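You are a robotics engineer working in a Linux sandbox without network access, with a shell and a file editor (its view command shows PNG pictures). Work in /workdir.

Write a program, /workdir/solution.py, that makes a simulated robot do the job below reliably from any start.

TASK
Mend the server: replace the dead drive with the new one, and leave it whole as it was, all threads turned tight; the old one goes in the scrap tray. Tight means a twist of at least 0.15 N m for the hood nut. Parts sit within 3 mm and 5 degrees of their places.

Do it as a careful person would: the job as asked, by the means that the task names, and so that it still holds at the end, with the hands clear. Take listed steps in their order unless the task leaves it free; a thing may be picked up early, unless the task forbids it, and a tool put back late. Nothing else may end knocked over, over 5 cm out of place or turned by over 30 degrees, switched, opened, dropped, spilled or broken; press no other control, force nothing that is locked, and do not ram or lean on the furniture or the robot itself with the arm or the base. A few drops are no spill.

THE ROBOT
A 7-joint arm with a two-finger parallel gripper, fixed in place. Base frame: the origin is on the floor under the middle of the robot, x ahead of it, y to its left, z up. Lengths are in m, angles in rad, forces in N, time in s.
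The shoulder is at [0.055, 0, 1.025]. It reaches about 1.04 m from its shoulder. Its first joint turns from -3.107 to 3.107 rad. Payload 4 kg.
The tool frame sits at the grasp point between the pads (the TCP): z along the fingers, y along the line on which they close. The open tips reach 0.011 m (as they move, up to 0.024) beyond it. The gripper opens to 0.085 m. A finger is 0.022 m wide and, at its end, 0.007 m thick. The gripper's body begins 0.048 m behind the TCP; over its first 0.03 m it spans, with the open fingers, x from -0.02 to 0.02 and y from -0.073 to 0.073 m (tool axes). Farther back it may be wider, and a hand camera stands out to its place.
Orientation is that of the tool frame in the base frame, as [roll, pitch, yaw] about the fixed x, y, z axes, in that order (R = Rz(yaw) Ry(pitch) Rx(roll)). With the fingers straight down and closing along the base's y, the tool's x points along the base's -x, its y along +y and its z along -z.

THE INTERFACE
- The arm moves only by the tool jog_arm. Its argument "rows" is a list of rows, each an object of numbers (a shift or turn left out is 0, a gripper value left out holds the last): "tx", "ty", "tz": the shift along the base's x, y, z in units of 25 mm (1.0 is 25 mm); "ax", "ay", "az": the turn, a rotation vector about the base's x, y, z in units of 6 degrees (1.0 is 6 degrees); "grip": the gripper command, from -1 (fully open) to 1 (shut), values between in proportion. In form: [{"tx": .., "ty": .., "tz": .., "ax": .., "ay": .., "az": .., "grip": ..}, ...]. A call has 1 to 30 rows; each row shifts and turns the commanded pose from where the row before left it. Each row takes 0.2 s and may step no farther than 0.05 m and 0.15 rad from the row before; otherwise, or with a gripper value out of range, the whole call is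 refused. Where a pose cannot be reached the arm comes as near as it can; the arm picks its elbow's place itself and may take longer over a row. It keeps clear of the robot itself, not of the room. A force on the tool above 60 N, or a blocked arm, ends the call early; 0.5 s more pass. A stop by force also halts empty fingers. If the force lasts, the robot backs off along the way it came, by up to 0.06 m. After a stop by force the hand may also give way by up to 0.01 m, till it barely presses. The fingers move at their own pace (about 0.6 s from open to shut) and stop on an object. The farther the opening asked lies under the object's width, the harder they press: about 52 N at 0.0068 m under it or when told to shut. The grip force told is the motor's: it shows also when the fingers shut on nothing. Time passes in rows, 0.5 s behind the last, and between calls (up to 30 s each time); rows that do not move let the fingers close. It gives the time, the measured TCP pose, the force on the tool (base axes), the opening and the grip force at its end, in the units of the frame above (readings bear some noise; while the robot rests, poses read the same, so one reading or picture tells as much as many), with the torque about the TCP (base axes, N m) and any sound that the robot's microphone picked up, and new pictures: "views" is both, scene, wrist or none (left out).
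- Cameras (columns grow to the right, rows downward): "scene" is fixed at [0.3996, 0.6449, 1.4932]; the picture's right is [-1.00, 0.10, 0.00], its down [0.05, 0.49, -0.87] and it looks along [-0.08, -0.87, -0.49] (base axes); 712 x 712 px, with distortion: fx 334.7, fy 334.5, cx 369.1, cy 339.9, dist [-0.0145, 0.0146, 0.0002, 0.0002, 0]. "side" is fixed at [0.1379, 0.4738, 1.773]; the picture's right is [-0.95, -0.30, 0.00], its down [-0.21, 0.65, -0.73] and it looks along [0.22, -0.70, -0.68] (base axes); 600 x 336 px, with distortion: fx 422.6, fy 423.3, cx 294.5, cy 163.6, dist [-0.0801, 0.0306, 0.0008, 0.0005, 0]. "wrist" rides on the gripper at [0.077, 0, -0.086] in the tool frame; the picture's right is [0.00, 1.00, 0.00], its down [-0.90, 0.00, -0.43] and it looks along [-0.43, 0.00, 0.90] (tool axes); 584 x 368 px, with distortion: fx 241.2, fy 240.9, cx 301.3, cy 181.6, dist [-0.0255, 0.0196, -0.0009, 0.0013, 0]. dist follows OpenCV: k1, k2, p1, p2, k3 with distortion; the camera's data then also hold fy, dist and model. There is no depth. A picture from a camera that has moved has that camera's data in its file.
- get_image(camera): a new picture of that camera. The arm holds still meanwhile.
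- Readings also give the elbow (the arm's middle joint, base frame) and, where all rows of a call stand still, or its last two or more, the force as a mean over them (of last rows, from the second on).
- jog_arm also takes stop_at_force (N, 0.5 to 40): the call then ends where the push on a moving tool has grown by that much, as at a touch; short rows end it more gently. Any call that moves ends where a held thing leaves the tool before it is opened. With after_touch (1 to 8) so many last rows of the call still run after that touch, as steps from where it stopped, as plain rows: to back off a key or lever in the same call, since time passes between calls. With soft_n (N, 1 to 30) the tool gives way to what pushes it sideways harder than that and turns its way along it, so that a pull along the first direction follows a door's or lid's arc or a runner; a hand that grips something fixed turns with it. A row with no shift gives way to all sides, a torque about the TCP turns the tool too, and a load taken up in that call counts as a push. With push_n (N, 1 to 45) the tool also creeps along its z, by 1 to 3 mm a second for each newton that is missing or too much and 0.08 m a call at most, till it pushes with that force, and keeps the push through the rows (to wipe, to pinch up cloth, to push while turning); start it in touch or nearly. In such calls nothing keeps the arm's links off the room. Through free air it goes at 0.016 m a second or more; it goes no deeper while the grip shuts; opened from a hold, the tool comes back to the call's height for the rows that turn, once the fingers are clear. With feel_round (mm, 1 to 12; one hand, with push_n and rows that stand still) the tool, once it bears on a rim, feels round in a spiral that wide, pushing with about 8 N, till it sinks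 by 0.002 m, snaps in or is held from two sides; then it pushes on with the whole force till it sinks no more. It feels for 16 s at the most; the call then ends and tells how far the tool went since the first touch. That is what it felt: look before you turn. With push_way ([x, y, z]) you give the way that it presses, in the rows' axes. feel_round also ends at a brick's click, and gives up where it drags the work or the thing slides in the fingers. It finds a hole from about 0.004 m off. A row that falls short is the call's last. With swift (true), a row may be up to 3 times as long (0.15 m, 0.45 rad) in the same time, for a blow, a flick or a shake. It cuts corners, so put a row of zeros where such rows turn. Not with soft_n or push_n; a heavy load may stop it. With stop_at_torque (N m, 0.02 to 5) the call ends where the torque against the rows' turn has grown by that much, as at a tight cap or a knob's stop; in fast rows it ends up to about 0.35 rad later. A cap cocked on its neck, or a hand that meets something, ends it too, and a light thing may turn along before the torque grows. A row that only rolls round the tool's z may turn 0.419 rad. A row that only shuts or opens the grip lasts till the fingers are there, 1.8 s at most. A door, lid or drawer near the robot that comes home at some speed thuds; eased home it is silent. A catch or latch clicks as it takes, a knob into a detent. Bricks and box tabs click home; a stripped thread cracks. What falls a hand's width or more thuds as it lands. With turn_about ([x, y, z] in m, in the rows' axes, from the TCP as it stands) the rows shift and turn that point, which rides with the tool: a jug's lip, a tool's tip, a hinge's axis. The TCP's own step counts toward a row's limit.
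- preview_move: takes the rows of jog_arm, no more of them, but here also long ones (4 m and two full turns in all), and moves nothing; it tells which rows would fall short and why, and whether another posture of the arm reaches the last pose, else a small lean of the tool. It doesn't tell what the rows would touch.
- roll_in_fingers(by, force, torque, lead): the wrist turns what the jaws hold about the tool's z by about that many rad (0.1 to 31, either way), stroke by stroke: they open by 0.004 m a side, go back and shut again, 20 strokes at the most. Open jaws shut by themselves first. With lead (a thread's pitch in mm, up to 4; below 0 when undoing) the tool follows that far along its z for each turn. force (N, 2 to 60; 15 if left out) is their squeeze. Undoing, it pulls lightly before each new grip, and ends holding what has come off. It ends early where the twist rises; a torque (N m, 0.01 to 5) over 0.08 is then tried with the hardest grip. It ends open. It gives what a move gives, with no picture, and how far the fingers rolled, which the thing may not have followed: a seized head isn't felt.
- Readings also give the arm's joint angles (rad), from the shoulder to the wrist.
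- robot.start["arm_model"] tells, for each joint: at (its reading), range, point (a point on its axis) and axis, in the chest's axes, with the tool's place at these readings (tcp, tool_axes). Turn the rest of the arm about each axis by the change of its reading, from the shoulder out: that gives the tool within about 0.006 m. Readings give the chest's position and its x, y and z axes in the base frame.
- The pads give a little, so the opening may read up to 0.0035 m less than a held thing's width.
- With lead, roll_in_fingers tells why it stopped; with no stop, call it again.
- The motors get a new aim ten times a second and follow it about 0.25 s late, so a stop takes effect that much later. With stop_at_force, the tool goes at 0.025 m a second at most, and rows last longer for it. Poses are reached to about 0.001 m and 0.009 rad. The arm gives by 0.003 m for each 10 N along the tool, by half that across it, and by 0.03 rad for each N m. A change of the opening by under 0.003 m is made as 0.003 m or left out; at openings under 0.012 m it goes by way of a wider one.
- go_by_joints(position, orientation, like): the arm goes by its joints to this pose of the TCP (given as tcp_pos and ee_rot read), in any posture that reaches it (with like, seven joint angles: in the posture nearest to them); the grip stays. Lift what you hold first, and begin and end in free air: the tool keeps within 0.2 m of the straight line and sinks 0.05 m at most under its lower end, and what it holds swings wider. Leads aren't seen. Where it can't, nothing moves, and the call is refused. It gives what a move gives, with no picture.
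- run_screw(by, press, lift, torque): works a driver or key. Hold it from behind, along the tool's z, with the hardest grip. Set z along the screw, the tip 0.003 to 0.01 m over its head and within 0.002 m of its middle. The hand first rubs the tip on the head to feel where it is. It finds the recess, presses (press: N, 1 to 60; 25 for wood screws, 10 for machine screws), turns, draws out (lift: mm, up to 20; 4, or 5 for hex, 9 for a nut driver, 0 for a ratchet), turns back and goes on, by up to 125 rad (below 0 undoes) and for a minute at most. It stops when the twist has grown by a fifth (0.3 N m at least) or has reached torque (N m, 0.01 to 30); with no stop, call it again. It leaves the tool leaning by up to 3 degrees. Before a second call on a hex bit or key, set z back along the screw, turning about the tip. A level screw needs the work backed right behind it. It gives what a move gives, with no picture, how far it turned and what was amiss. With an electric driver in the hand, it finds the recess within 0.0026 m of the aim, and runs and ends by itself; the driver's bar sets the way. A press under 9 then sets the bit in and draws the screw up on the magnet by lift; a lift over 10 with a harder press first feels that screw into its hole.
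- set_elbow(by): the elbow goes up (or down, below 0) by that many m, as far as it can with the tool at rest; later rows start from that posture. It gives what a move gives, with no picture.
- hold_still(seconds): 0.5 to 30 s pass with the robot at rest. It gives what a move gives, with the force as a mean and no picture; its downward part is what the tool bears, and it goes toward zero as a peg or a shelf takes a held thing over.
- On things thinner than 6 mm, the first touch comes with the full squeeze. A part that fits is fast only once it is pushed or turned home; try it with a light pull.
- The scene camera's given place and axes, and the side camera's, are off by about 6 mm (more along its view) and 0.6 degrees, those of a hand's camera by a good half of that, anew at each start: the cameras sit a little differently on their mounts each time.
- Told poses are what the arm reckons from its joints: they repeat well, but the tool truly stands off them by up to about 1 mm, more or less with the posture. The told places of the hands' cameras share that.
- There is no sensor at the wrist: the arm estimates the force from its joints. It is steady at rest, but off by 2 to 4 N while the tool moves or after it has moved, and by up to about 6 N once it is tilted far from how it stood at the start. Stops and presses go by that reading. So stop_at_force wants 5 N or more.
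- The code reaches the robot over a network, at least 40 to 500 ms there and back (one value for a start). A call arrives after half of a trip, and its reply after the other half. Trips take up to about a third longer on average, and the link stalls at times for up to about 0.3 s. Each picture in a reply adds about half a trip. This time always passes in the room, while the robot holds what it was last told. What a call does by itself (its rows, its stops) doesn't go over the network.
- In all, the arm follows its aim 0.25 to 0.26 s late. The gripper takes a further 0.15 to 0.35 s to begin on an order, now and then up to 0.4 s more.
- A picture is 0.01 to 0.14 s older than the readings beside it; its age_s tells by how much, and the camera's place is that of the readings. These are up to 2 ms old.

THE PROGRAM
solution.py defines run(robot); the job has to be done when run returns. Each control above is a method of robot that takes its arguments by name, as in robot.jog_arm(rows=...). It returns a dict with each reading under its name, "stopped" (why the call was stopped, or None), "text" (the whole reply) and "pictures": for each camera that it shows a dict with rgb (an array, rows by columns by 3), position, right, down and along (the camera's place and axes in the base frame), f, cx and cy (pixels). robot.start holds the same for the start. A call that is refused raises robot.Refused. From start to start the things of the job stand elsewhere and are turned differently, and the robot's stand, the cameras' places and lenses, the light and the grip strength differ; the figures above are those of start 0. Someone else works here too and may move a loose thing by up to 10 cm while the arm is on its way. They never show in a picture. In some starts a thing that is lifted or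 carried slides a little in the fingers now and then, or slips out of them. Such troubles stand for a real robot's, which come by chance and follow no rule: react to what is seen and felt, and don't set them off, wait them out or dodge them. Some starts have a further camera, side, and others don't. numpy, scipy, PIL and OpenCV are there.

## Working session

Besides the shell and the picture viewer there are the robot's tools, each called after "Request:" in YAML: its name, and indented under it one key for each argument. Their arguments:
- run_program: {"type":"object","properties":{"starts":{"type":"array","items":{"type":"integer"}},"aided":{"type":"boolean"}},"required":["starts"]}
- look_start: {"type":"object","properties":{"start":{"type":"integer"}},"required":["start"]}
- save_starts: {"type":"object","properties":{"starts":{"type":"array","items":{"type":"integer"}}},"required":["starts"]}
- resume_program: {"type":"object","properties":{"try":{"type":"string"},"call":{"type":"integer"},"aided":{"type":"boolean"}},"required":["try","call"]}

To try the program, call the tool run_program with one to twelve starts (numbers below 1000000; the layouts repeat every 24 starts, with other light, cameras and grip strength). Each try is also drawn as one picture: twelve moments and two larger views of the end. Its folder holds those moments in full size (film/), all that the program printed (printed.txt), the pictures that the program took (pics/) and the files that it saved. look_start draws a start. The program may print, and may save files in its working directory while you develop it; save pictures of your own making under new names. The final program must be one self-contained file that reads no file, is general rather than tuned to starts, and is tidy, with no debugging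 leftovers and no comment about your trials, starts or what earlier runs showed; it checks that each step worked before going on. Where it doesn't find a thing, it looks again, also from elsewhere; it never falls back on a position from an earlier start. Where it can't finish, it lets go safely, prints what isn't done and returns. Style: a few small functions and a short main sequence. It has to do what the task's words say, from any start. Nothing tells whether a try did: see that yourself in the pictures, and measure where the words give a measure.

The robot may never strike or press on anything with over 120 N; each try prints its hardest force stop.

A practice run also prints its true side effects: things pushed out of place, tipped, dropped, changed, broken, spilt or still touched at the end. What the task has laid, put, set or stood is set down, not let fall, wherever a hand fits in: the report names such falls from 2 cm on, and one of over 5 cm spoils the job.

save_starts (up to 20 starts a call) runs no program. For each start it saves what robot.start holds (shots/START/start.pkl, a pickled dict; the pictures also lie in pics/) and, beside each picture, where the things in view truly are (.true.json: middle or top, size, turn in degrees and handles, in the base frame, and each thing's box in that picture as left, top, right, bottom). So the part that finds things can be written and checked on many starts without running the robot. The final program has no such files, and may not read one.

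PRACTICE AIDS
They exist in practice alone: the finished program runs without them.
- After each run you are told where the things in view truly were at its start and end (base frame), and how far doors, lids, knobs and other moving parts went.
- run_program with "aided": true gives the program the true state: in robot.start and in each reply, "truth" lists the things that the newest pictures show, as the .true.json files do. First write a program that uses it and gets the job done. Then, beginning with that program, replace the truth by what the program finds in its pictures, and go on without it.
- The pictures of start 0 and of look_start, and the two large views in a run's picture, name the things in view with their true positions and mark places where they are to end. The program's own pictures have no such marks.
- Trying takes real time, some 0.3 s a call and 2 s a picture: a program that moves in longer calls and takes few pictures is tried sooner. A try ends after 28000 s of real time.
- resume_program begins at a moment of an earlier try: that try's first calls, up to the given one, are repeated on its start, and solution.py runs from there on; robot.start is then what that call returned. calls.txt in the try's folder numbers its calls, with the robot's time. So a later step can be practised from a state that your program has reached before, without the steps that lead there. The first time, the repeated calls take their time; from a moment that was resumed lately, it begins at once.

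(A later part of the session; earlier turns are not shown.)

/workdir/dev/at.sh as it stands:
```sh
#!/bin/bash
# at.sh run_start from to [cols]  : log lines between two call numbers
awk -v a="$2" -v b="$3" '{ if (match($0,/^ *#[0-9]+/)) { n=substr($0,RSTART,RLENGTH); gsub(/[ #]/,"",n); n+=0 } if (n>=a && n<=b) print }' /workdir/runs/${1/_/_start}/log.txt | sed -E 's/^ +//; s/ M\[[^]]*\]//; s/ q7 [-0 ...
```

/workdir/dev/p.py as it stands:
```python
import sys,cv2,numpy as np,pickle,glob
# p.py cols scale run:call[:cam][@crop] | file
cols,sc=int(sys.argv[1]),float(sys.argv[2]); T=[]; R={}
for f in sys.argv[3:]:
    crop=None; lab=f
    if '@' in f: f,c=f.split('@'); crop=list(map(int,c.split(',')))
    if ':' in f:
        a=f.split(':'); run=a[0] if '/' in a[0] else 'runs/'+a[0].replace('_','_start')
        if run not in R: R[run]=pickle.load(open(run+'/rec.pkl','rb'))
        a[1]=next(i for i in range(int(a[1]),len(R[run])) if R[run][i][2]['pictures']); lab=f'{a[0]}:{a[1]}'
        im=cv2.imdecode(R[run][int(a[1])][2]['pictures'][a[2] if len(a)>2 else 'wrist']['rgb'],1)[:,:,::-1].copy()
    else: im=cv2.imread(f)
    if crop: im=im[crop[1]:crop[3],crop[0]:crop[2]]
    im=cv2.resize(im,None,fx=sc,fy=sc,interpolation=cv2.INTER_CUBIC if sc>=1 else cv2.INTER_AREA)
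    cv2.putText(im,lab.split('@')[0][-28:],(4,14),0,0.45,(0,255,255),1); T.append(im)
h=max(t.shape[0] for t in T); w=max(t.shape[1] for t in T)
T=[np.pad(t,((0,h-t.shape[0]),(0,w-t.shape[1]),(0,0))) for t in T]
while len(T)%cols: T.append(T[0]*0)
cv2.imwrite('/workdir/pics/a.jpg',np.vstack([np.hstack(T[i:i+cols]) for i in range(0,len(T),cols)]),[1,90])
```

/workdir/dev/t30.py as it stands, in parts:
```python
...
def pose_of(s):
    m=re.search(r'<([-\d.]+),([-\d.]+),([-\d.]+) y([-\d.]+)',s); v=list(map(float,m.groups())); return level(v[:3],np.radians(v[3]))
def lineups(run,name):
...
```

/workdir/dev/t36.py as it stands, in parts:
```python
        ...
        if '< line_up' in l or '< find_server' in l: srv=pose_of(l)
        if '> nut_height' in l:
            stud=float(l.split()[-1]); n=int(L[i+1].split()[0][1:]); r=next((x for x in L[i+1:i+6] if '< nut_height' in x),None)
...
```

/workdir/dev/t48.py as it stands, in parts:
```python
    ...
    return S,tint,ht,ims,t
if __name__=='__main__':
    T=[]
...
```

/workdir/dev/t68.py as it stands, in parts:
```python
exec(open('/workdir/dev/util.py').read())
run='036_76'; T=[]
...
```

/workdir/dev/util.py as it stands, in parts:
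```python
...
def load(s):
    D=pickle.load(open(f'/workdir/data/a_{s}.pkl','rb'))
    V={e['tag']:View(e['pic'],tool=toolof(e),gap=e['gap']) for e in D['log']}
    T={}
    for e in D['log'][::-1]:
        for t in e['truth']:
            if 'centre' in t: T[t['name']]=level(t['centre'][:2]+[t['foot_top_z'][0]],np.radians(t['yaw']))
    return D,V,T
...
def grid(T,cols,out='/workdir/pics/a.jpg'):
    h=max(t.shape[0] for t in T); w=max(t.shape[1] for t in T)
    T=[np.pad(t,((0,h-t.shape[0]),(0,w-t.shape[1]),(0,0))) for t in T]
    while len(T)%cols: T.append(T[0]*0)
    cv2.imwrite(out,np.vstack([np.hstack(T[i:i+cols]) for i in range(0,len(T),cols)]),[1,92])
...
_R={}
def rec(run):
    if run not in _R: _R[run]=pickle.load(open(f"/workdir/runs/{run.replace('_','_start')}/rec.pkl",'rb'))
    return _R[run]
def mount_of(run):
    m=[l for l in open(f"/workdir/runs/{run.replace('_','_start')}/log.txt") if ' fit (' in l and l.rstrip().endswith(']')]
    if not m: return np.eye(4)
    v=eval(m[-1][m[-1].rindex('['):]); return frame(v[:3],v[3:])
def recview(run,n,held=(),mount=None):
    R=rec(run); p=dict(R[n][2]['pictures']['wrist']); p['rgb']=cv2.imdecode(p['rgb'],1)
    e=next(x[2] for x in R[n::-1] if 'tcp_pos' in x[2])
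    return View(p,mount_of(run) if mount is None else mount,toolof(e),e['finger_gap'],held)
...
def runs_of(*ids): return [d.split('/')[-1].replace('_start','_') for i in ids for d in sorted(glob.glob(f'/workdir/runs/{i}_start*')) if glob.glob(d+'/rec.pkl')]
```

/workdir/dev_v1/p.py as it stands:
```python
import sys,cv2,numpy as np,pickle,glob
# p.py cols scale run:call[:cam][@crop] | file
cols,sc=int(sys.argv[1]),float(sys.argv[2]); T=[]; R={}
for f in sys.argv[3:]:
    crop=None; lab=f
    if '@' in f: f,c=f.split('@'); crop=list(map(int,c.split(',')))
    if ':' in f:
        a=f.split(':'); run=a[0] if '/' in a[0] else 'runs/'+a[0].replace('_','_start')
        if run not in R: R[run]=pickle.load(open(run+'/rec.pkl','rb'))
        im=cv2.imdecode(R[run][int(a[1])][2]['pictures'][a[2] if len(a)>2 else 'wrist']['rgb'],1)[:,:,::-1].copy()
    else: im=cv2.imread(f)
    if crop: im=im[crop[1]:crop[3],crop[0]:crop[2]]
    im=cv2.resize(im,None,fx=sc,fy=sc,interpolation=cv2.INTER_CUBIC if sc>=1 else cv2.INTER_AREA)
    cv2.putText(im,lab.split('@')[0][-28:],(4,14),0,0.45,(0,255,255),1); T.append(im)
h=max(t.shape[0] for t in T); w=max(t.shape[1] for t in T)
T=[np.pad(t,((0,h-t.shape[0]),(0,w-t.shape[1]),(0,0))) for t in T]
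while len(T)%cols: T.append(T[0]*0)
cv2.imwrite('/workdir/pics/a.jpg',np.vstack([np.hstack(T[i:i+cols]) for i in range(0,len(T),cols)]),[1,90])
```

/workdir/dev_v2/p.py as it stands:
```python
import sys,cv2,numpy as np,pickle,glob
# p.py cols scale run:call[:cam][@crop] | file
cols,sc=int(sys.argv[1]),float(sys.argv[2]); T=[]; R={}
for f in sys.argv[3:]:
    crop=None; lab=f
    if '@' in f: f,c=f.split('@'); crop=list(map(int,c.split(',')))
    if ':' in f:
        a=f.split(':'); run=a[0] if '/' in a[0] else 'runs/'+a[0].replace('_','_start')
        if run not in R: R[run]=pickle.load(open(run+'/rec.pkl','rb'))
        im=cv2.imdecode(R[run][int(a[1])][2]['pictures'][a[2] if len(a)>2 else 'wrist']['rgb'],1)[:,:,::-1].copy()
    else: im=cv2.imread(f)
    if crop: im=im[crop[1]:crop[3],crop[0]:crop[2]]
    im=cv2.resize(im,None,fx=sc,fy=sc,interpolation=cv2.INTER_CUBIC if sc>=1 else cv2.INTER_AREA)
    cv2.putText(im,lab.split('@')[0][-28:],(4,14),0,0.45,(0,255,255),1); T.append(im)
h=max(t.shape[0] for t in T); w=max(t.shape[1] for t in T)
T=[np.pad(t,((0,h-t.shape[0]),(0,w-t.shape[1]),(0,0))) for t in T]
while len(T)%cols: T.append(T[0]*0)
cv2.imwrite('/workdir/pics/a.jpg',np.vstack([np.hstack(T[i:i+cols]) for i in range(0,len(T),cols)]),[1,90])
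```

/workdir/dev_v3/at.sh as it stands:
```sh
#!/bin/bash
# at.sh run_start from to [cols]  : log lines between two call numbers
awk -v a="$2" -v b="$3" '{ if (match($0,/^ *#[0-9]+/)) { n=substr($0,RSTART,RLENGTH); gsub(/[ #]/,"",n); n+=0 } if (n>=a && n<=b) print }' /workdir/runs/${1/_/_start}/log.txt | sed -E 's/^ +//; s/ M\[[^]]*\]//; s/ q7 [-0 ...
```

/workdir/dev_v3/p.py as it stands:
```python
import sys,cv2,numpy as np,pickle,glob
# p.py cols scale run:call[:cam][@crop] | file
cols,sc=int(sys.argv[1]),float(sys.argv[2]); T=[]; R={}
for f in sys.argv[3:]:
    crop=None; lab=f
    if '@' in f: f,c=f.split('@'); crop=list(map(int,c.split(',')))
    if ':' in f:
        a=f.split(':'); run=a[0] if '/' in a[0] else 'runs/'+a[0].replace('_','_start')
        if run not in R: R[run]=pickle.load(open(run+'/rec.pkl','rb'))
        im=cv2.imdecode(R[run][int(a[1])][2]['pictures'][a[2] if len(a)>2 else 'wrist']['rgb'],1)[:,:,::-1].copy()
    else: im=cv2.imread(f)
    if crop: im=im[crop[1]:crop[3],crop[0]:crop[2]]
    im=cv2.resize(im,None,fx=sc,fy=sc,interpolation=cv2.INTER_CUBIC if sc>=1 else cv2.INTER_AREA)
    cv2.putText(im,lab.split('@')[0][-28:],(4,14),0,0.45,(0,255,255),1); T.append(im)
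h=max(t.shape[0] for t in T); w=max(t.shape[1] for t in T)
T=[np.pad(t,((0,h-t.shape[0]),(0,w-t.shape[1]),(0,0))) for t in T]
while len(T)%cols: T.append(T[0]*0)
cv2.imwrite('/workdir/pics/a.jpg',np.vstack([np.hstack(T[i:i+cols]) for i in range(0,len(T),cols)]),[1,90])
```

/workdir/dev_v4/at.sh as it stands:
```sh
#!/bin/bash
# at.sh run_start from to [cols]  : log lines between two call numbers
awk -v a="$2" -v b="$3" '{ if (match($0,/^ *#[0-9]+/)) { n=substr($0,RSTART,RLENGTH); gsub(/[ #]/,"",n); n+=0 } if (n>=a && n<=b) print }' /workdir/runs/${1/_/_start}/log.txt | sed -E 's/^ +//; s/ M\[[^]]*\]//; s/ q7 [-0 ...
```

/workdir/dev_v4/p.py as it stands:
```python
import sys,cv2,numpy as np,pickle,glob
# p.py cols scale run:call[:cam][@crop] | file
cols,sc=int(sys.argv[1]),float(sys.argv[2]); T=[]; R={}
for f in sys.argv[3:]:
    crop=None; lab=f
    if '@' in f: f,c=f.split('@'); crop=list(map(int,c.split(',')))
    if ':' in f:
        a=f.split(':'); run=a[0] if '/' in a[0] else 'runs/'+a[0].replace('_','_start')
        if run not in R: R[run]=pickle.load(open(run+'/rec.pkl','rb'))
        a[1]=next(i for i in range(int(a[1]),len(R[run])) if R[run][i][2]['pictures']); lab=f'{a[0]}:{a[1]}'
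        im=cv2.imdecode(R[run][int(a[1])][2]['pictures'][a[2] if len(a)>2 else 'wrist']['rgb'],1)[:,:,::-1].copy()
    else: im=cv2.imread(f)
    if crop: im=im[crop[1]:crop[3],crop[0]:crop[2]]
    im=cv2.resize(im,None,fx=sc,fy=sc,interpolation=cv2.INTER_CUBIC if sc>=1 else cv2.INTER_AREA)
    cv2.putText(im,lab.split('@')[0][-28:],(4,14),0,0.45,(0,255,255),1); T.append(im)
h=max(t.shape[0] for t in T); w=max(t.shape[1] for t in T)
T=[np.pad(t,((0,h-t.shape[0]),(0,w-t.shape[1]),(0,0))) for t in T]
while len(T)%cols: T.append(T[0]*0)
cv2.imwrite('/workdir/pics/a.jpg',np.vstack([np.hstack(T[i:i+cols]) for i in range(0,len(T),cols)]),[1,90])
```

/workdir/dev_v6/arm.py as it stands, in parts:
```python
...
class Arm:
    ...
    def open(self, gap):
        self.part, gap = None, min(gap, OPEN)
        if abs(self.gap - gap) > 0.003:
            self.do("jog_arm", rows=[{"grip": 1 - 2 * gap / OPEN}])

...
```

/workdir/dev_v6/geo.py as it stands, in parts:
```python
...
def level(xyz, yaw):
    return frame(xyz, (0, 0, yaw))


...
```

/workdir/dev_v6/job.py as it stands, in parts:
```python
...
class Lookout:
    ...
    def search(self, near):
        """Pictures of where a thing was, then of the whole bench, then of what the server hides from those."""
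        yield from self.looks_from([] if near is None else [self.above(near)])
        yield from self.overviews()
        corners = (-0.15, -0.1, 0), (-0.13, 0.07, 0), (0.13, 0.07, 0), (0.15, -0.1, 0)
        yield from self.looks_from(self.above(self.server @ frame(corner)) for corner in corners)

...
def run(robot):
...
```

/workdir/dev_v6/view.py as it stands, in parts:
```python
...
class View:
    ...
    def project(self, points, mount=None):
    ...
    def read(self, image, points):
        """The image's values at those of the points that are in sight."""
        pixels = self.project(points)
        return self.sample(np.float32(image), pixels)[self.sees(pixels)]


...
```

View /workdir/pics/a.jpg

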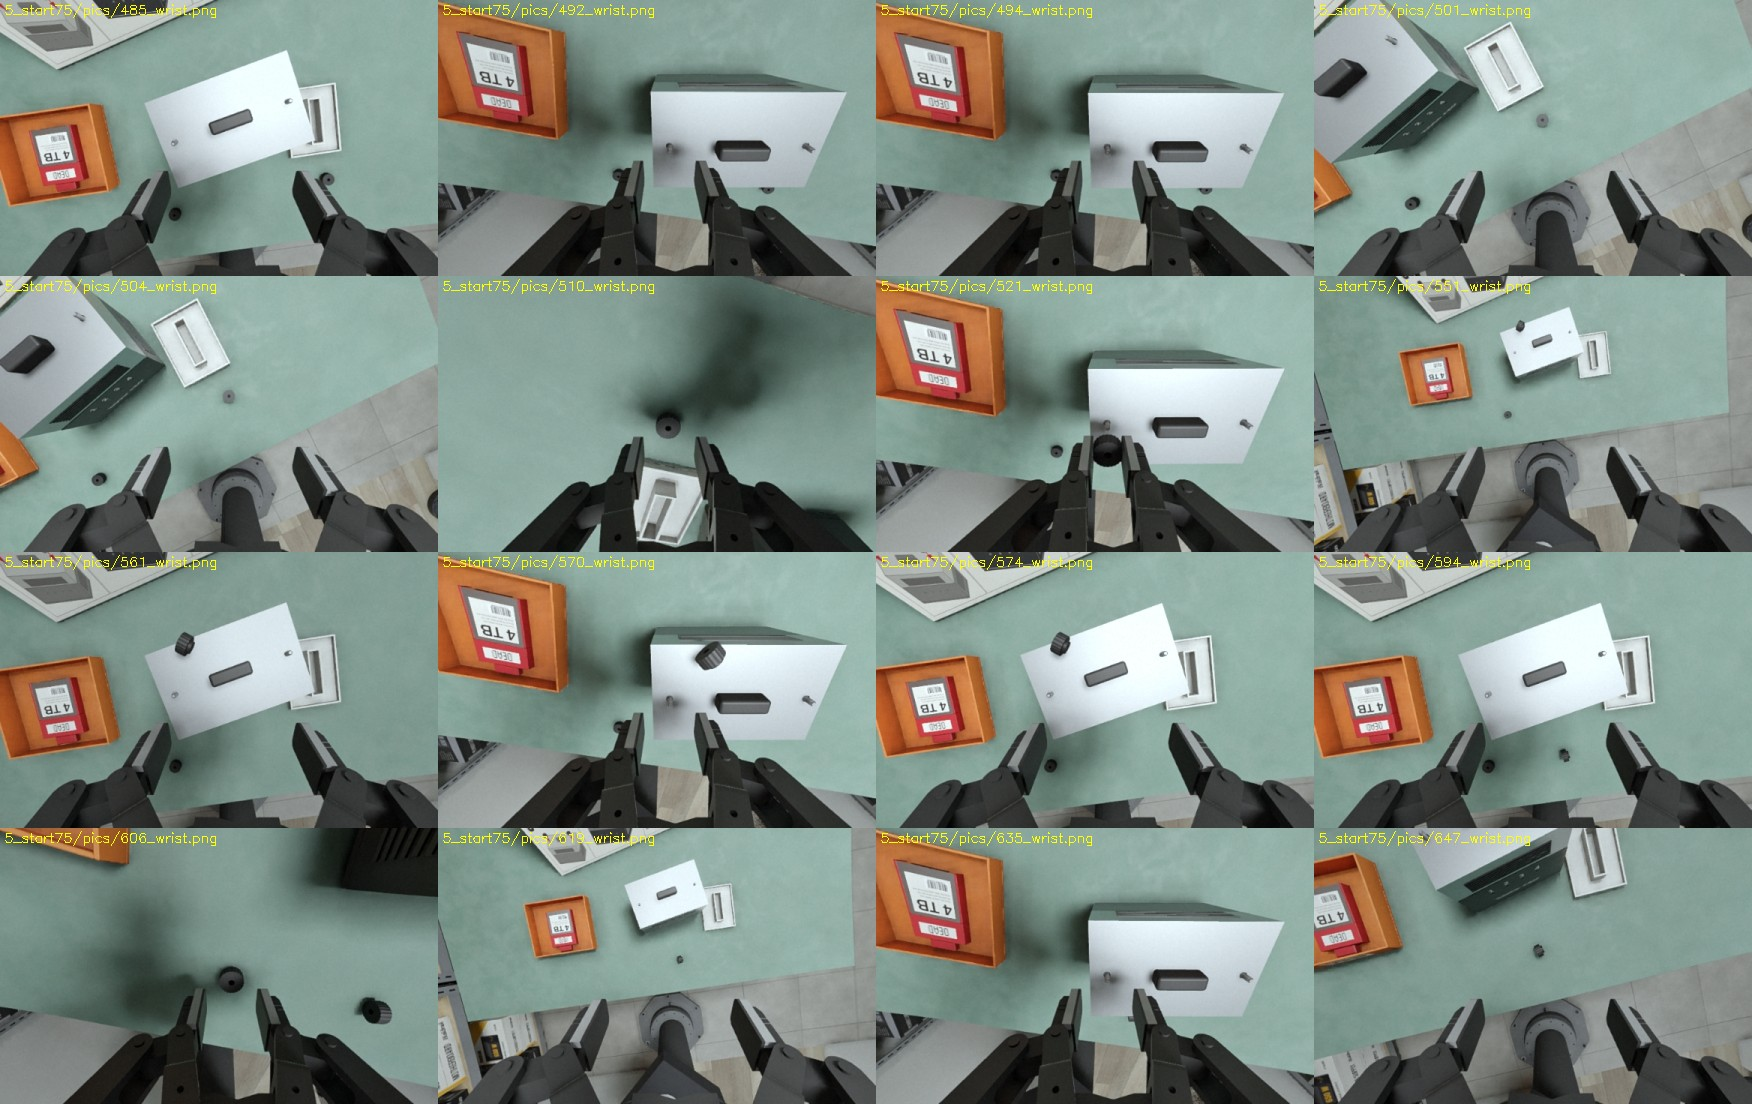

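```bash
cd /workdir && rm -f pics/a.jpg; grep -n "> seat\|> over_stud\|get_image" runs/036_start75/log.txt | grep -B2 "> seat" | tail -8; python3 dev/p.py 4 4 runs/035_start75/pics/521_wrist.png@255,170,365,290 036_75:479@255,170,365,290 036_75:520@255,170,365,290 runs/035_start75/pics/698_wrist.png@255,170,365,290; sed -n '545,720p' runs/035_start75/calls.txt | grep -v preview | awk '{printf "%s@%d:%s ", $1,$2,substr($4,1,1)}'
```

```text
--
704:  > over_stud -0.0640
708:      #476 get_image camera=wrist 
714:  > seat <0.4737,-0.4564,0.8776 y-3.6 t0.000> 0.0300 0.0025
--
863:  > over_stud 0.0640
872:      #566 get_image camera=wrist 
877:  > seat <0.4009,-0.5634,0.8776 y175.8 t0.000> 0.0300 0.0025
545@1229:j 546@1232:j 547@1233:j 548@1235:j 550@1239:j 551@1240:j 552@1240:g 554@1242:j 555@1242:g 557@1246:j 558@1246:g 559@1249:j 561@1251:j 562@1257:j 563@1257:g 564@1258:j 565@1261:j 566@1262:j 567@1263:h 568@1265:j 570@1267:j 571@1269:h 572@1270:j 574@1272:j 575@1274:j 576@1274:g 578@1277:j 579@1277:g 581@1281:j 582@1281:g 584@1285:j 585@1285:g 587@1286:j 588@1286:g 589@1288:j 591@1290:j 592@1290:g 593@1291:j 594@1291:g 596@1293:j 597@1295:j 598@1295:g 600@1297:j 601@1297:g 603@1299:j 604@1299:g 605@1302:j 607@1307:j 608@1314:j 609@1314:g 610@1315:j 611@1318:j 612@1319:j 613@1320:h 614@1322:j 615@1324:h 616@1331:j 617@1332:j 619@1337:j 620@1339:j 621@1339:g 623@1342:j 624@1342:g 626@1346:j 627@1346:g 629@1350:j 630@1350:g 632@1351:j 633@1351:g 634@1352:j 636@1355:j 637@1355:g 638@1356:j 639@1356:g 641@1358:j 642@1359:j 643@1359:g 645@1361:j 646@1361:g 648@1363:j 649@1363:g 650@1365:j 652@1370:j 653@1376:j 654@1376:g 655@1377:j 656@1380:j 657@1381:j 658@1382:h 659@1384:j 661@1391:j 662@1395:j 663@1395:g 664@1396:j 666@1397:j 667@1397:j 668@1401:j 669@1402:j 670@1403:j 671@1404:j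 672@1406:j 673@1407:j 674@1408:j 675@1409:j 676@1411:j 677@1412:j 678@1413:j 679@1414:j 680@1416:j 681@1417:j 682@1418:j 683@1419:j 684@1421:j 685@1422:j 686@1423:j 687@1424:j 688@1426:j 689@1427:j 690@1428:j 691@1429:j 692@1430:j 693@1432:j 694@1433:j 695@1433:j 696@1435:j 697@1436:j 698@1437:j 699@1438:j 700@1440:j 701@1441:j 702@1442:j 703@1443:j 704@1445:j 705@1446:j 706@1493:r 707@1494:j 708@1551:r 709@1552:j 710@1609:r 711@1610:j 712@1624:r 713@1625:j 715@1632:j 716@1634:j 717@1634:g 718@1634:j 719@1634:g 
```

View /workdir/pics/a.jpg

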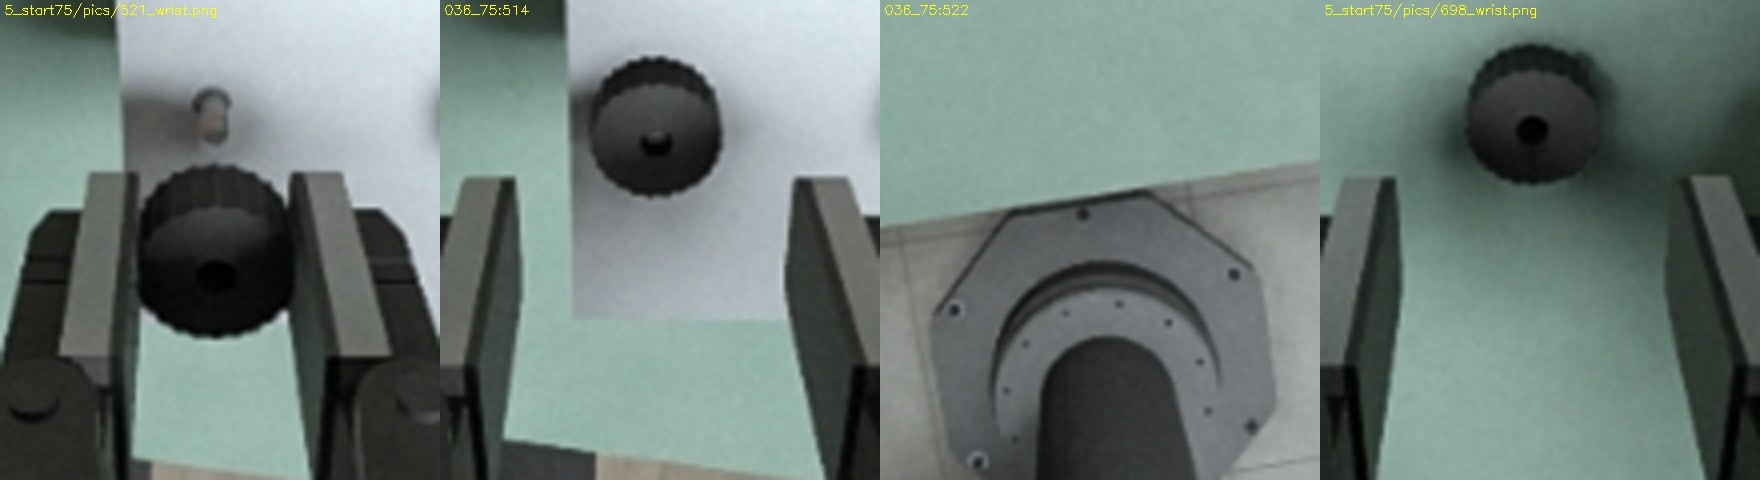

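```bash
cd /workdir && dev/at.sh 036_75 455 516 170 | grep -v "^> lower\|^> check_load\|x1  \|x2  " | head -90; grep "fit (" runs/036_start75/log.txt | head -2
```

```text
#455 t1074 x8  p[0.4129,-0.4764,0.9584] F[0.2,0.9,-0.1] gap 0.0372 gf 0.0 
#456 t1076 grip=-1.00  p[0.4131,-0.4764,0.9584] F[0.3,1.0,-0.1] gap 0.0852 gf 0.2 
#457 get_image 
best (None,0)
> nut_on_bench 0.0220 0.6500
> find nut _ 0.0220 0.6500
#459 t1078 x8  p[0.2263,-0.4798,0.9585] F[-0.9,0.6,0.7] gap 0.0852 gf 0.1 
#460 get_image 
#462 t1082 x10  p[0.3892,-0.2916,0.958] F[-0.5,0.8,0.3] gap 0.0852 gf 0.1 
#463 get_image 
best (<0.4203,-0.3201,0.7406 y0.0 t0.000>,0.9667)
< find <0.4203,-0.3201,0.7406 y0.0 t0.000>
< nut_on_bench <0.4203,-0.3201,0.7406 y0.0 t0.000>
< find_nut <0.4203,-0.3201,0.7406 y0.0 t0.000>
> fetch nut <0.4203,-0.3201,0.7406 y0.0 t0.000>
> try_best ((11.9840,<0.0052,0.0000,-0.0141 y180.0 t0.150>,0.0214),(11.6848,<0.0083,0.0000,-0.0149 y180.0 t0.299>,0.0214),(11.3856,<0.0110,0.0000,-0.0151 y180.0 t0.449>,0
> take nut <0.4203,-0.3201,0.7406 y0.0 t0.000> <0.0000,0.0000,0.0253 y-30.0 t0.000> 0.0214
#464 t1086 grip=0.12  p[0.3892,-0.2919,0.9581] F[-0.6,0.8,0.4] gap 0.0372 gf 0.0 
> line_up nut <0.4203,-0.3201,0.7406 y0.0 t0.000> <0.0000,0.0000,0.0253 y-30.0 t0.000> 0.0350
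#466 t1088 x7  p[0.4205,-0.3202,0.9286] F[-0.3,0.6,-0.4] gap 0.0372 gf 0.0 
#467 t1093 x26 saf=12 p[0.4207,-0.3201,0.8002] F[0.0,0.5,1.6] gap 0.0372 gf 0.0 
#468 get_image 
fit (<0.4200,-0.3206,0.7406 y-0.0 t0.000>,0.9412) 
< line_up <0.4200,-0.3206,0.7406 y-0.0 t0.000>
#470 t1097 x12 saf=8 p[0.4199,-0.3206,0.7663] F[0.1,0.6,0.9] gap 0.0372 gf 0.2 
#471 t1098 grip=1.00  p[0.4199,-0.3206,0.7663] F[-0.1,1.0,1.0] gap 0.0216 gf 34.9 
TRUTH hood nut1 [0.42,-0.321,0.747] y143.0 t0
#472 t1099 hold_still seconds=0.5 p[0.4199,-0.3206,0.7663] F[0.1,0.7,1.0] gap 0.0216 gf 34.7 
< try_best (0,<0.0000,0.0000,0.0253 y-30.0 t0.000>,0.0214)
> lift 0.0200
#473 t1101 x5 saf=15 p[0.4198,-0.3203,0.7865] F[0.0,0.8,-0.8] gap 0.0216 gf 34.5 
TRUTH hood nut1 [0.42,-0.321,0.767] y143.0 t0
> over_stud -0.0640
> line_up server <0.4386,-0.5101,0.7406 y-123.6 t0.000> <-0.0640,0.0000,0.1575 y90.0 t0.000> 0.0350
#475 t1105 x19  p[0.474,-0.4571,0.9331] F[-0.8,0.7,-0.7] gap 0.0216 gf 35.4 
TRUTH hood nut1 [0.474,-0.458,0.913] y139.0 t0
#476 get_image 
fit (<0.4385,-0.5098,0.7406 y-123.5 t0.000>,1.0000) 
TRUTH hood nut1 [0.473,-0.457,0.913] y139.0 t0
< line_up <0.4385,-0.5098,0.7406 y-123.5 t0.000>
< over_stud <0.4737,-0.4564,0.8981 y-33.5 t0.000>
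> seat <0.4737,-0.4564,0.8776 y-3.6 t0.000> 0.0300 0.0025
#481 t1112 x22 saf=6 p[0.4732,-0.4567,0.9072] F[-1.2,-0.2,1.1] gap 0.0216 gf 35.1 stopped in row 17; 
TRUTH hood nut1 [0.473,-0.457,0.888] y139.0 t0
#482 t1113 x8 saf=6 p[0.4732,-0.4566,0.9072] F[-1.2,0.0,1.5] gap 0.0216 gf 34.7 stopped in row 3; 
< lower 0.0039
TRUTH hood nut1 [0.474,-0.456,0.894] y139.0 t0
TRUTH hood nut1 [0.474,-0.456,0.893] y139.0 t0
#485 t1116 x11 saf=6 p[0.4733,-0.4566,0.907] F[-0.9,0.5,1.2] gap 0.0216 gf 34.9 stopped in row 6; 
TRUTH hood nut1 [0.473,-0.457,0.887] y139.0 t0
#486 t1118 x8 saf=6 p[0.4733,-0.4565,0.907] F[-0.9,0.9,1.6] gap 0.0216 gf 35.2 stopped in row 4; 
< lower 0.0037
TRUTH hood nut1 [0.473,-0.457,0.894] y139.0 t0
TRUTH hood nut1 [0.475,-0.457,0.893] y139.0 t0
#489 t1121 x12 saf=6 p[0.4754,-0.4569,0.9081] F[0.1,1.5,1.8] gap 0.0216 gf 34.4 stopped in row 6; 
TRUTH hood nut1 [0.475,-0.457,0.888] y139.0 t0
#490 t1122 x9 saf=6 p[0.4754,-0.4568,0.9081] F[0.1,1.4,1.4] gap 0.0216 gf 34.6 stopped in row 4; 
< lower 0.0048
TRUTH hood nut1 [0.475,-0.457,0.894] y139.0 t0
TRUTH hood nut1 [0.474,-0.456,0.894] y139.0 t0
#493 t1126 x12 saf=6 p[0.4743,-0.4552,0.9082] F[-0.7,1.1,2.0] gap 0.0216 gf 35.5 stopped in row 6; 
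TRUTH hood nut1 [0.474,-0.456,0.889] y139.0 t0
#494 t1127 x9 saf=6 p[0.4743,-0.4553,0.9082] F[-0.6,1.0,1.9] gap 0.0216 gf 34.5 stopped in row 4; 
< lower 0.0049
TRUTH hood nut1 [0.474,-0.456,0.894] y139.0 t0
TRUTH hood nut1 [0.473,-0.456,0.894] y139.0 t0
#497 t1131 x12 saf=6 p[0.4731,-0.4563,0.907] F[-0.3,0.1,0.8] gap 0.0216 gf 34.7 stopped in row 7; 
TRUTH hood nut1 [0.473,-0.456,0.887] y139.0 t0
#498 t1132 x8 saf=6 p[0.4731,-0.4562,0.907] F[-0.9,0.1,0.9] gap 0.0216 gf 35.1 stopped in row 4; 
TRUTH hood nut1 [0.473,-0.456,0.888] y139.0 t0
< lower 0.0037
TRUTH hood nut1 [0.473,-0.456,0.894] y139.0 t0
TRUTH hood nut1 [0.473,-0.456,0.893] y139.0 t0
#501 t1136 x12 saf=6 p[0.4722,-0.4565,0.9029] F[-0.8,-0.2,1.0] gap 0.0216 gf 34.2 stopped in row 9; 
TRUTH server case [0.437,-0.51,0.811] y-123.0 t0; new drive [0.43,-0.52,0.81] y-123.0 t0; hood nut1 [0.472,-0.457,0.883] y139.0 t0
< lower -0.0004
#503 t1184 roll_in_fingers by=12.0 lead=0.8 force=15 torque=0.25 p[0.4722,-0.457,0.9014] F[-0.7,0.2,0.5] gap 0.0324 gf 0.0 fingers rolled: 12.008 | strokes: 5
TRUTH hood nut1 [0.472,-0.457,0.882] y170.0 t0
#505 t1242 roll_in_fingers by=12.0 lead=0.8 force=15 torque=0.25 p[0.4723,-0.4568,0.8968] F[-0.9,0.2,0.2] gap 0.0319 gf 0.1 fingers rolled: 12.008 | strokes: 5
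TRUTH server hood [0.438,-0.51,0.856] y-124.0 t0; hood nut1 [0.472,-0.457,0.88] y-162.0 t0
#507 t1300 roll_in_fingers by=12.0 lead=0.8 force=15 torque=0.25 p[0.4724,-0.4566,0.8961] F[-1.2,-0.4,-0.9] gap 0.0319 gf 0.2 fingers rolled: 12.008 | strokes: 5
TRUTH server hood [0.436,-0.511,0.856] y-124.0 t0; hood nut1 [0.472,-0.457,0.879] y-131.0 t0
#509 t1315 roll_in_fingers by=12.0 lead=0.8 force=15 torque=0.25 p[0.4722,-0.4562,0.8983] F[0.2,-0.6,-0.5] gap 0.0324 gf 0.1 fingers rolled: 1.257 | strokes: 3 | stopped:
TRUTH hood nut1 [0.472,-0.457,0.878] y126.0 t0
> over_stud -0.0640
#510 t1316 grip=0.12  p[0.4721,-0.4562,0.8983] F[0.3,-0.7,-0.3] gap 0.0372 gf 0.1 
> line_up server <0.4385,-0.5098,0.7406 y-123.5 t0.000> <-0.0640,0.0000,0.1575 y90.0 t0.000> 0.0350
#512 t1323 x30  p[0.4736,-0.4561,0.9323] F[0.2,0.1,0.5] gap 0.0376 gf 0.0 
#513 t1325 x8  p[0.474,-0.4561,0.9325] F[-0.8,-0.7,-0.2] gap 0.0376 gf 0.1 
#514 get_image 
     fit (<0.4764,-0.5424,0.7406 y-123.4 t0.000>,0.8701) [-0.0038, -0.0038, -0.003, -0.008, 0.0009, 0.0002]
           fit (<0.3191,-0.6002,0.7435 y-135.0 t0.001>,0.9363) [-0.0038, -0.0038, -0.003, -0.008, 0.0009, 0.0002]
```

```bash
cd /workdir && cat > dev/t69.py <<'EOF'
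exec(open('/workdir/dev/util.py').read())
import sys
# stud views: the picture before each nut seat
def seats(run):
    L=open(f"/workdir/runs/{run.replace('_','_start')}/log.txt").read().split('\n'); out=[]
    for i,l in enumerate(L):
        m=re.search(r'> seat <([-\d.]+),([-\d.]+),([-\d.]+) .*0\.0025',l)
        if not m: continue
        aim=np.array(list(map(float,m.groups())))
        pics=[int(re.search(r'#(\d+)',x).group(1)) for x in L[:i] if 'get_image' in x]
        fit=[x for x in L[:i] if '< line_up' in x][-1]; f=list(map(float,re.search(r'<([-\d.]+),([-\d.]+),([-\d.]+) y([-\d.]+)',fit).groups()))
        empty=[j for j,x in enumerate(L[:i]) if '> nut_height' in x][-1]; empty=int(re.search(r'#(\d+)',L[empty+1]).group(1))
        j=i; low=[]
        while j<len(L) and 'roll_in' not in L[j] and '! ' not in L[j]:
            if '< lower' in L[j]: low.append(float(L[j].split()[-1]))
            j+=1
        ok=j<len(L) and 'roll_in' in L[j]
        end=int(re.search(r'#(\d+)',L[j]).group(1)) if ok else None
        out.append(dict(run=run,aim=aim,pic=pics[-1],empty=empty,server=level(f[:3],np.radians(f[3])),lows=low,end=end))
    return out
if __name__=='__main__':
    import collections
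    S=[s for run in runs_of(*[f'{i:03d}' for i in range(15,37)]) for s in seats(run)]
    print(len(S),collections.Counter(len(s['lows']) for s in S))
    pickle.dump(S,open('/workdir/data/seats.pkl','wb'))
    for s in S:
        if len(s['lows'])>1: print(s['run'],s['pic'],len(s['lows']),s['end'],end=' | ')
EOF
python3 dev/t69.py
```

```text
44 Counter({1: 14, 6: 11, 5: 5, 4: 4, 7: 3, 12: 2, 0: 1, 11: 1, 2: 1, 9: 1, 3: 1})
017_21 534 5 570 | 017_21 676 4 708 | 017_9 568 4 600 | 020_27 500 5 539 | 020_29 529 5 568 | 020_34 465 6 510 | 020_34 598 11 681 | 020_35 461 5 500 | 021_40 395 6 425 | 021_40 477 6 507 | 021_41 375 12 430 | 021_41 482 5 508 | 021_42 406 6 436 | 021_42 486 12 541 | 021_43 378 6 408 | 021_43 491 7 525 | 021_44 380 6 410 | 021_46 398 6 428 | 021_46 479 6 509 | 021_47 587 6 617 | 023_45 527 4 546 | 030_24 332 7 363 | 030_28 403 2 414 | 030_35 461 6 488 | 036_75 476 6 503 | 036_76 730 4 749 | 036_76 994 7 1025 | 036_77 551 9 590 | 036_77 657 3 672 | 
```

```bash
cd /workdir && cat > dev/t70.py <<'EOF'
exec(open('/workdir/dev/util.py').read())
S=pickle.load(open('/workdir/data/seats.pkl','rb'))
for s in S:
    if not s['end']: continue
    R=rec(s['run']); sv=s['server']; Rz=sv[:3,:3].T
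    # TCP after the last roll (nut home)
    rolls=[i for i in range(s['end'],min(s['end']+20,len(R))) if R[i][0]=='roll_in_fingers']
    last=rolls[0]
    for i in rolls[1:]:
        if i-last<=2: last=i
    tcp=np.array(R[s['end']-2][2].get('tcp_pos',[0,0,0]))
    T={}
    for x in R[:s['end']]:
        for t in x[2].get('truth',[]):
            if 'centre' in t: T[t['name']]=np.array(t['centre'])
    d=lambda a,b: np.round((Rz@(a-b))[:2]*1000,1)
    print(s['run'].ljust(7),len(s['lows']),'seat-aim',d(tcp,s['aim']),'case-hood',d(T['server case'],T['server hood']) if T else '', 'truehood-fit',d(T['server hood'],sv[:3,3]) if T else '')
    _R.pop(s['run'])
EOF
python3 dev/t70.py
```

```text
017_21  5 seat-aim [-0.2  0.8] case-hood [ 1.4 -0.1] truehood-fit [-0.2  0.1]
017_21  4 seat-aim [-1.9 -0.5] case-hood [ 1.4 -0.1] truehood-fit [-0.8  0.3]
017_9   1 seat-aim [-0.2  0. ] case-hood [0. 0.] truehood-fit [ 0.1 -0. ]
017_9   4 seat-aim [-1.5  0.3] case-hood [0. 0.] truehood-fit [-0.1  0.7]
020_27  5 seat-aim [-0.4 -0.1] case-hood [0. 0.] truehood-fit [-0.8  0.1]
020_29  5 seat-aim [-0.2 -1.5] case-hood [0.8 0.6] truehood-fit [ 0.2 -1. ]
020_32  1 seat-aim [-0.9 -0.5] case-hood [-1.2  0.7] truehood-fit [0.6 0.2]
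020_34  6 seat-aim [ 0.3 -1. ] case-hood [ 1.1 -0.9] truehood-fit [-0.1 -0.2]
020_34  11 seat-aim [ 0.1 -2.2] case-hood [ 1.1 -0.9] truehood-fit [-0.1 -0. ]
020_35  5 seat-aim [-0.2 -1.6] case-hood [0. 0.] truehood-fit [-0.4 -0.8]
021_37  1 seat-aim [-0.8  0.4] case-hood [-1.   0.2] truehood-fit [ 0.  -0.4]
021_40  6 seat-aim [ 0.  -1.6] case-hood [ 0.6 -0.8] truehood-fit [ 0.  -0.4]
021_40  6 seat-aim [ 0.1 -1.2] case-hood [ 0.6 -0.8] truehood-fit [-0.  -0.3]
021_41  12 seat-aim [ 0.2 -1.6] case-hood [0. 0.] truehood-fit [ 0.4 -0. ]
021_41  5 seat-aim [-0.6 -1.4] case-hood [0. 0.] truehood-fit [-0.4  0.3]
021_42  6 seat-aim [ 0.1 -1.2] case-hood [0.9 0.3] truehood-fit [-0.1 -0.9]
021_42  12 seat-aim [-1.2 -1.6] case-hood [-0.6 -1.3] truehood-fit [-0.1 -0.3]
021_43  6 seat-aim [ 0.1 -0.4] case-hood [0. 1.] truehood-fit [ 0.1 -0.8]
021_43  7 seat-aim [ 1.4 -0.8] case-hood [1. 1.] truehood-fit [ 0.2 -0.5]
021_44  6 seat-aim [ 0.3 -0.7] case-hood [0. 0.] truehood-fit [ 0.3 -0.2]
021_44  1 seat-aim [ 0.2 -0.7] case-hood [0. 0.] truehood-fit [0.2 0.1]
021_46  6 seat-aim [ 0.3 -0.7] case-hood [1.4 0.2] truehood-fit [-1.  -0.7]
021_46  6 seat-aim [ 0.7 -1. ] case-hood [ 0.8 -0.6] truehood-fit [-0.1 -0.2]
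021_47  1 seat-aim [-0.6 -0.2] case-hood [0. 0.] truehood-fit [-0.6  0.7]
021_47  6 seat-aim [ 0.5 -1.5] case-hood [1.4 0. ] truehood-fit [-0.9 -0.2]
023_45  1 seat-aim [ 0.6 -0.4] case-hood [0. 0.] truehood-fit [0.6 0. ]
023_45  4 seat-aim [ 0.8 -1.2] case-hood [ 1.4 -0.1] truehood-fit [-0.5  0.1]
024_58  1 seat-aim [-0.3 -0.2] case-hood [0. 0.] truehood-fit [0.2 0.8]
024_58  1 seat-aim [-0.3 -0.4] case-hood [0. 0.] truehood-fit [0.5 1.5]
030_24  7 seat-aim [0.3 1.3] case-hood [0. 0.] truehood-fit [ 0.2 -0.3]
030_24  1 seat-aim [-0.   1.1] case-hood [0. 0.] truehood-fit [ 0.2 -0.6]
030_28  2 seat-aim [-0.3  0.7] case-hood [0. 0.] truehood-fit [ 0.5 -0. ]
030_28  1 seat-aim [-0.2 -1. ] case-hood [0. 0.] truehood-fit [ 0.6 -0.1]
030_35  1 seat-aim [0. 0.] case-hood [0. 0.] truehood-fit [-0.6 -0.5]
030_35  6 seat-aim [-0.4 -1.1] case-hood [0. 0.] truehood-fit [-0.7 -0.6]
034_26  1 seat-aim [-0.1  0.5] case-hood [0. 0.] truehood-fit [0.4 0. ]
036_75  6 seat-aim [ 0.9 -1.2] case-hood [-0.3 -1.4] truehood-fit [1.3 0.2]
036_75  1 seat-aim [-0.5  0.4] case-hood [-1.4  0.3] truehood-fit [ 1.  -0.5]
036_76  4 seat-aim [ 1.  -1.1] case-hood [ 1.  -0.2] truehood-fit [ 0.1 -0.9]
036_76  7 seat-aim [-0.6  1.5] case-hood [-1.   0.2] truehood-fit [ 0.  -0.4]
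036_76  1 seat-aim [-0.6  0.5] case-hood [-1.   0.2] truehood-fit [-0.3 -0.4]
036_77  9 seat-aim [-1.4 -2.2] case-hood [-0.8 -0.6] truehood-fit [-1.3 -1.3]
036_77  3 seat-aim [-1.3 -0. ] case-hood [-0.8 -0.6] truehood-fit [-0.8 -1. ]
```

```bash
cd /workdir && grep -l feel_round dev/*.py dev_v*/*.py runs/*/solution.py 2>/dev/null | head; grep -h "feel_round" runs/*/log.txt runs/*/printed.txt 2>/dev/null | cut -c1-420 | head -12
```

```text
(no output)
```

```bash
cd /workdir && cat > dev/t71.py <<'EOF'
exec(open('/workdir/dev/util.py').read())
S=pickle.load(open('/workdir/data/seats.pkl','rb'))
T=[]
for s in S[::2][:24]:
    v=recview(s['run'],s['pic'])
    c=v.project([s['aim']-(0,0,0.0)])[0].round().astype(int)
    im=v.rgb[c[1]-18:c[1]+62,c[0]-28:c[0]+28,::-1]
    im=np.clip(255*(im/255)**0.7,0,255).astype(np.uint8)
    im=cv2.resize(im,None,fx=4,fy=4,interpolation=cv2.INTER_CUBIC); cv2.putText(im,s['run'],(2,12),0,0.45,(0,255,255),1); T.append(im); _R.pop(s['run'])
grid(T,8)
EOF
rm -f pics/a.jpg; python3 dev/t71.py
```

```text
(no output)
```

View /workdir/pics/a.jpg

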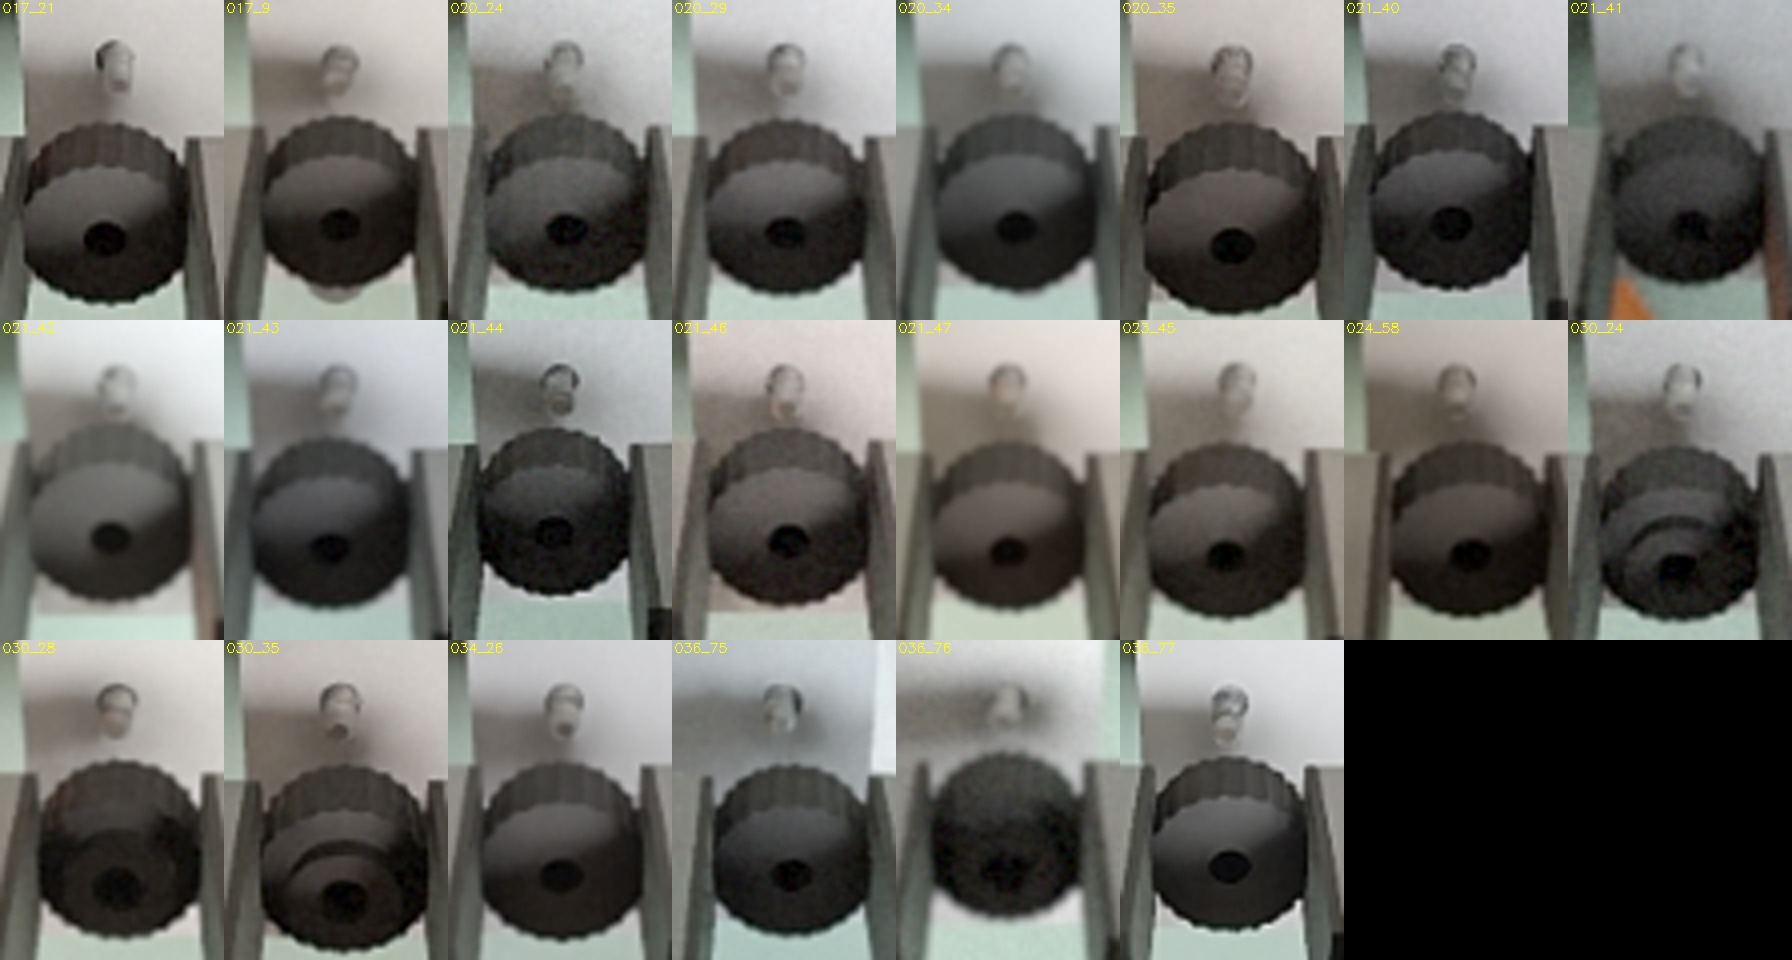

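```bash
cd /workdir && sed -n 478,482p runs/036_start75/calls.txt; cat > solution.py <<'EOF'
import numpy as np
def run(robot):
    r = robot.start
    def jog(d, n=1, **k):
        nonlocal r
        r = robot.jog_arm(rows=[dict(tx=d[0]/0.025/n, ty=d[1]/0.025/n, tz=d[2]/0.025/n)]*n, **k)
        return r
    home = np.array([0.4722, -0.4566, 0.912])
    rng = np.random.default_rng(1)
    for i in range(10):
        a = rng.uniform(0, 6.28); d = [0, 1, 1.5, 2, 2.5, 3, 1, 1.5, 2, 3][i] * 1e-3
        p = np.array(r["tcp_pos"]); jog((0, 0, home[2] - p[2]), 3)
        p = np.array(r["tcp_pos"]); jog(home + (d*np.cos(a), d*np.sin(a), 0) - p, 2)
        jog((0, 0, -0.012), 6, stop_at_force=6)
        p0, t0 = np.array(r["tcp_pos"]), r["t"]
        jog((0, 0, 0), 3, push_n=8 if i < 6 else 12, feel_round=4)
        skip = ("chest", "elbow", "joint", "mean force", "stops so", "t:", "tcp_pos", "ee_rot", "ft_force", "wrist_torque", "finger_gap", "grip_force")
        print(i, d, ((p0 - home)*1000).round(1), ((np.array(r["tcp_pos"]) - home)*1000).round(1), round(r["t"] - t0, 1), r["ft_force"], r["stopped"],
              " | ".join(l for l in r["text"].split("\n") if l.strip() and not l.startswith(skip))[:300])
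    raise SystemExit
EOF
```

```text
478 1106.3 s preview_move
479 1107.0 s jog_arm
480 1107.8 s jog_arm
481 1111.7 s jog_arm
482 1113.0 s jog_arm
```

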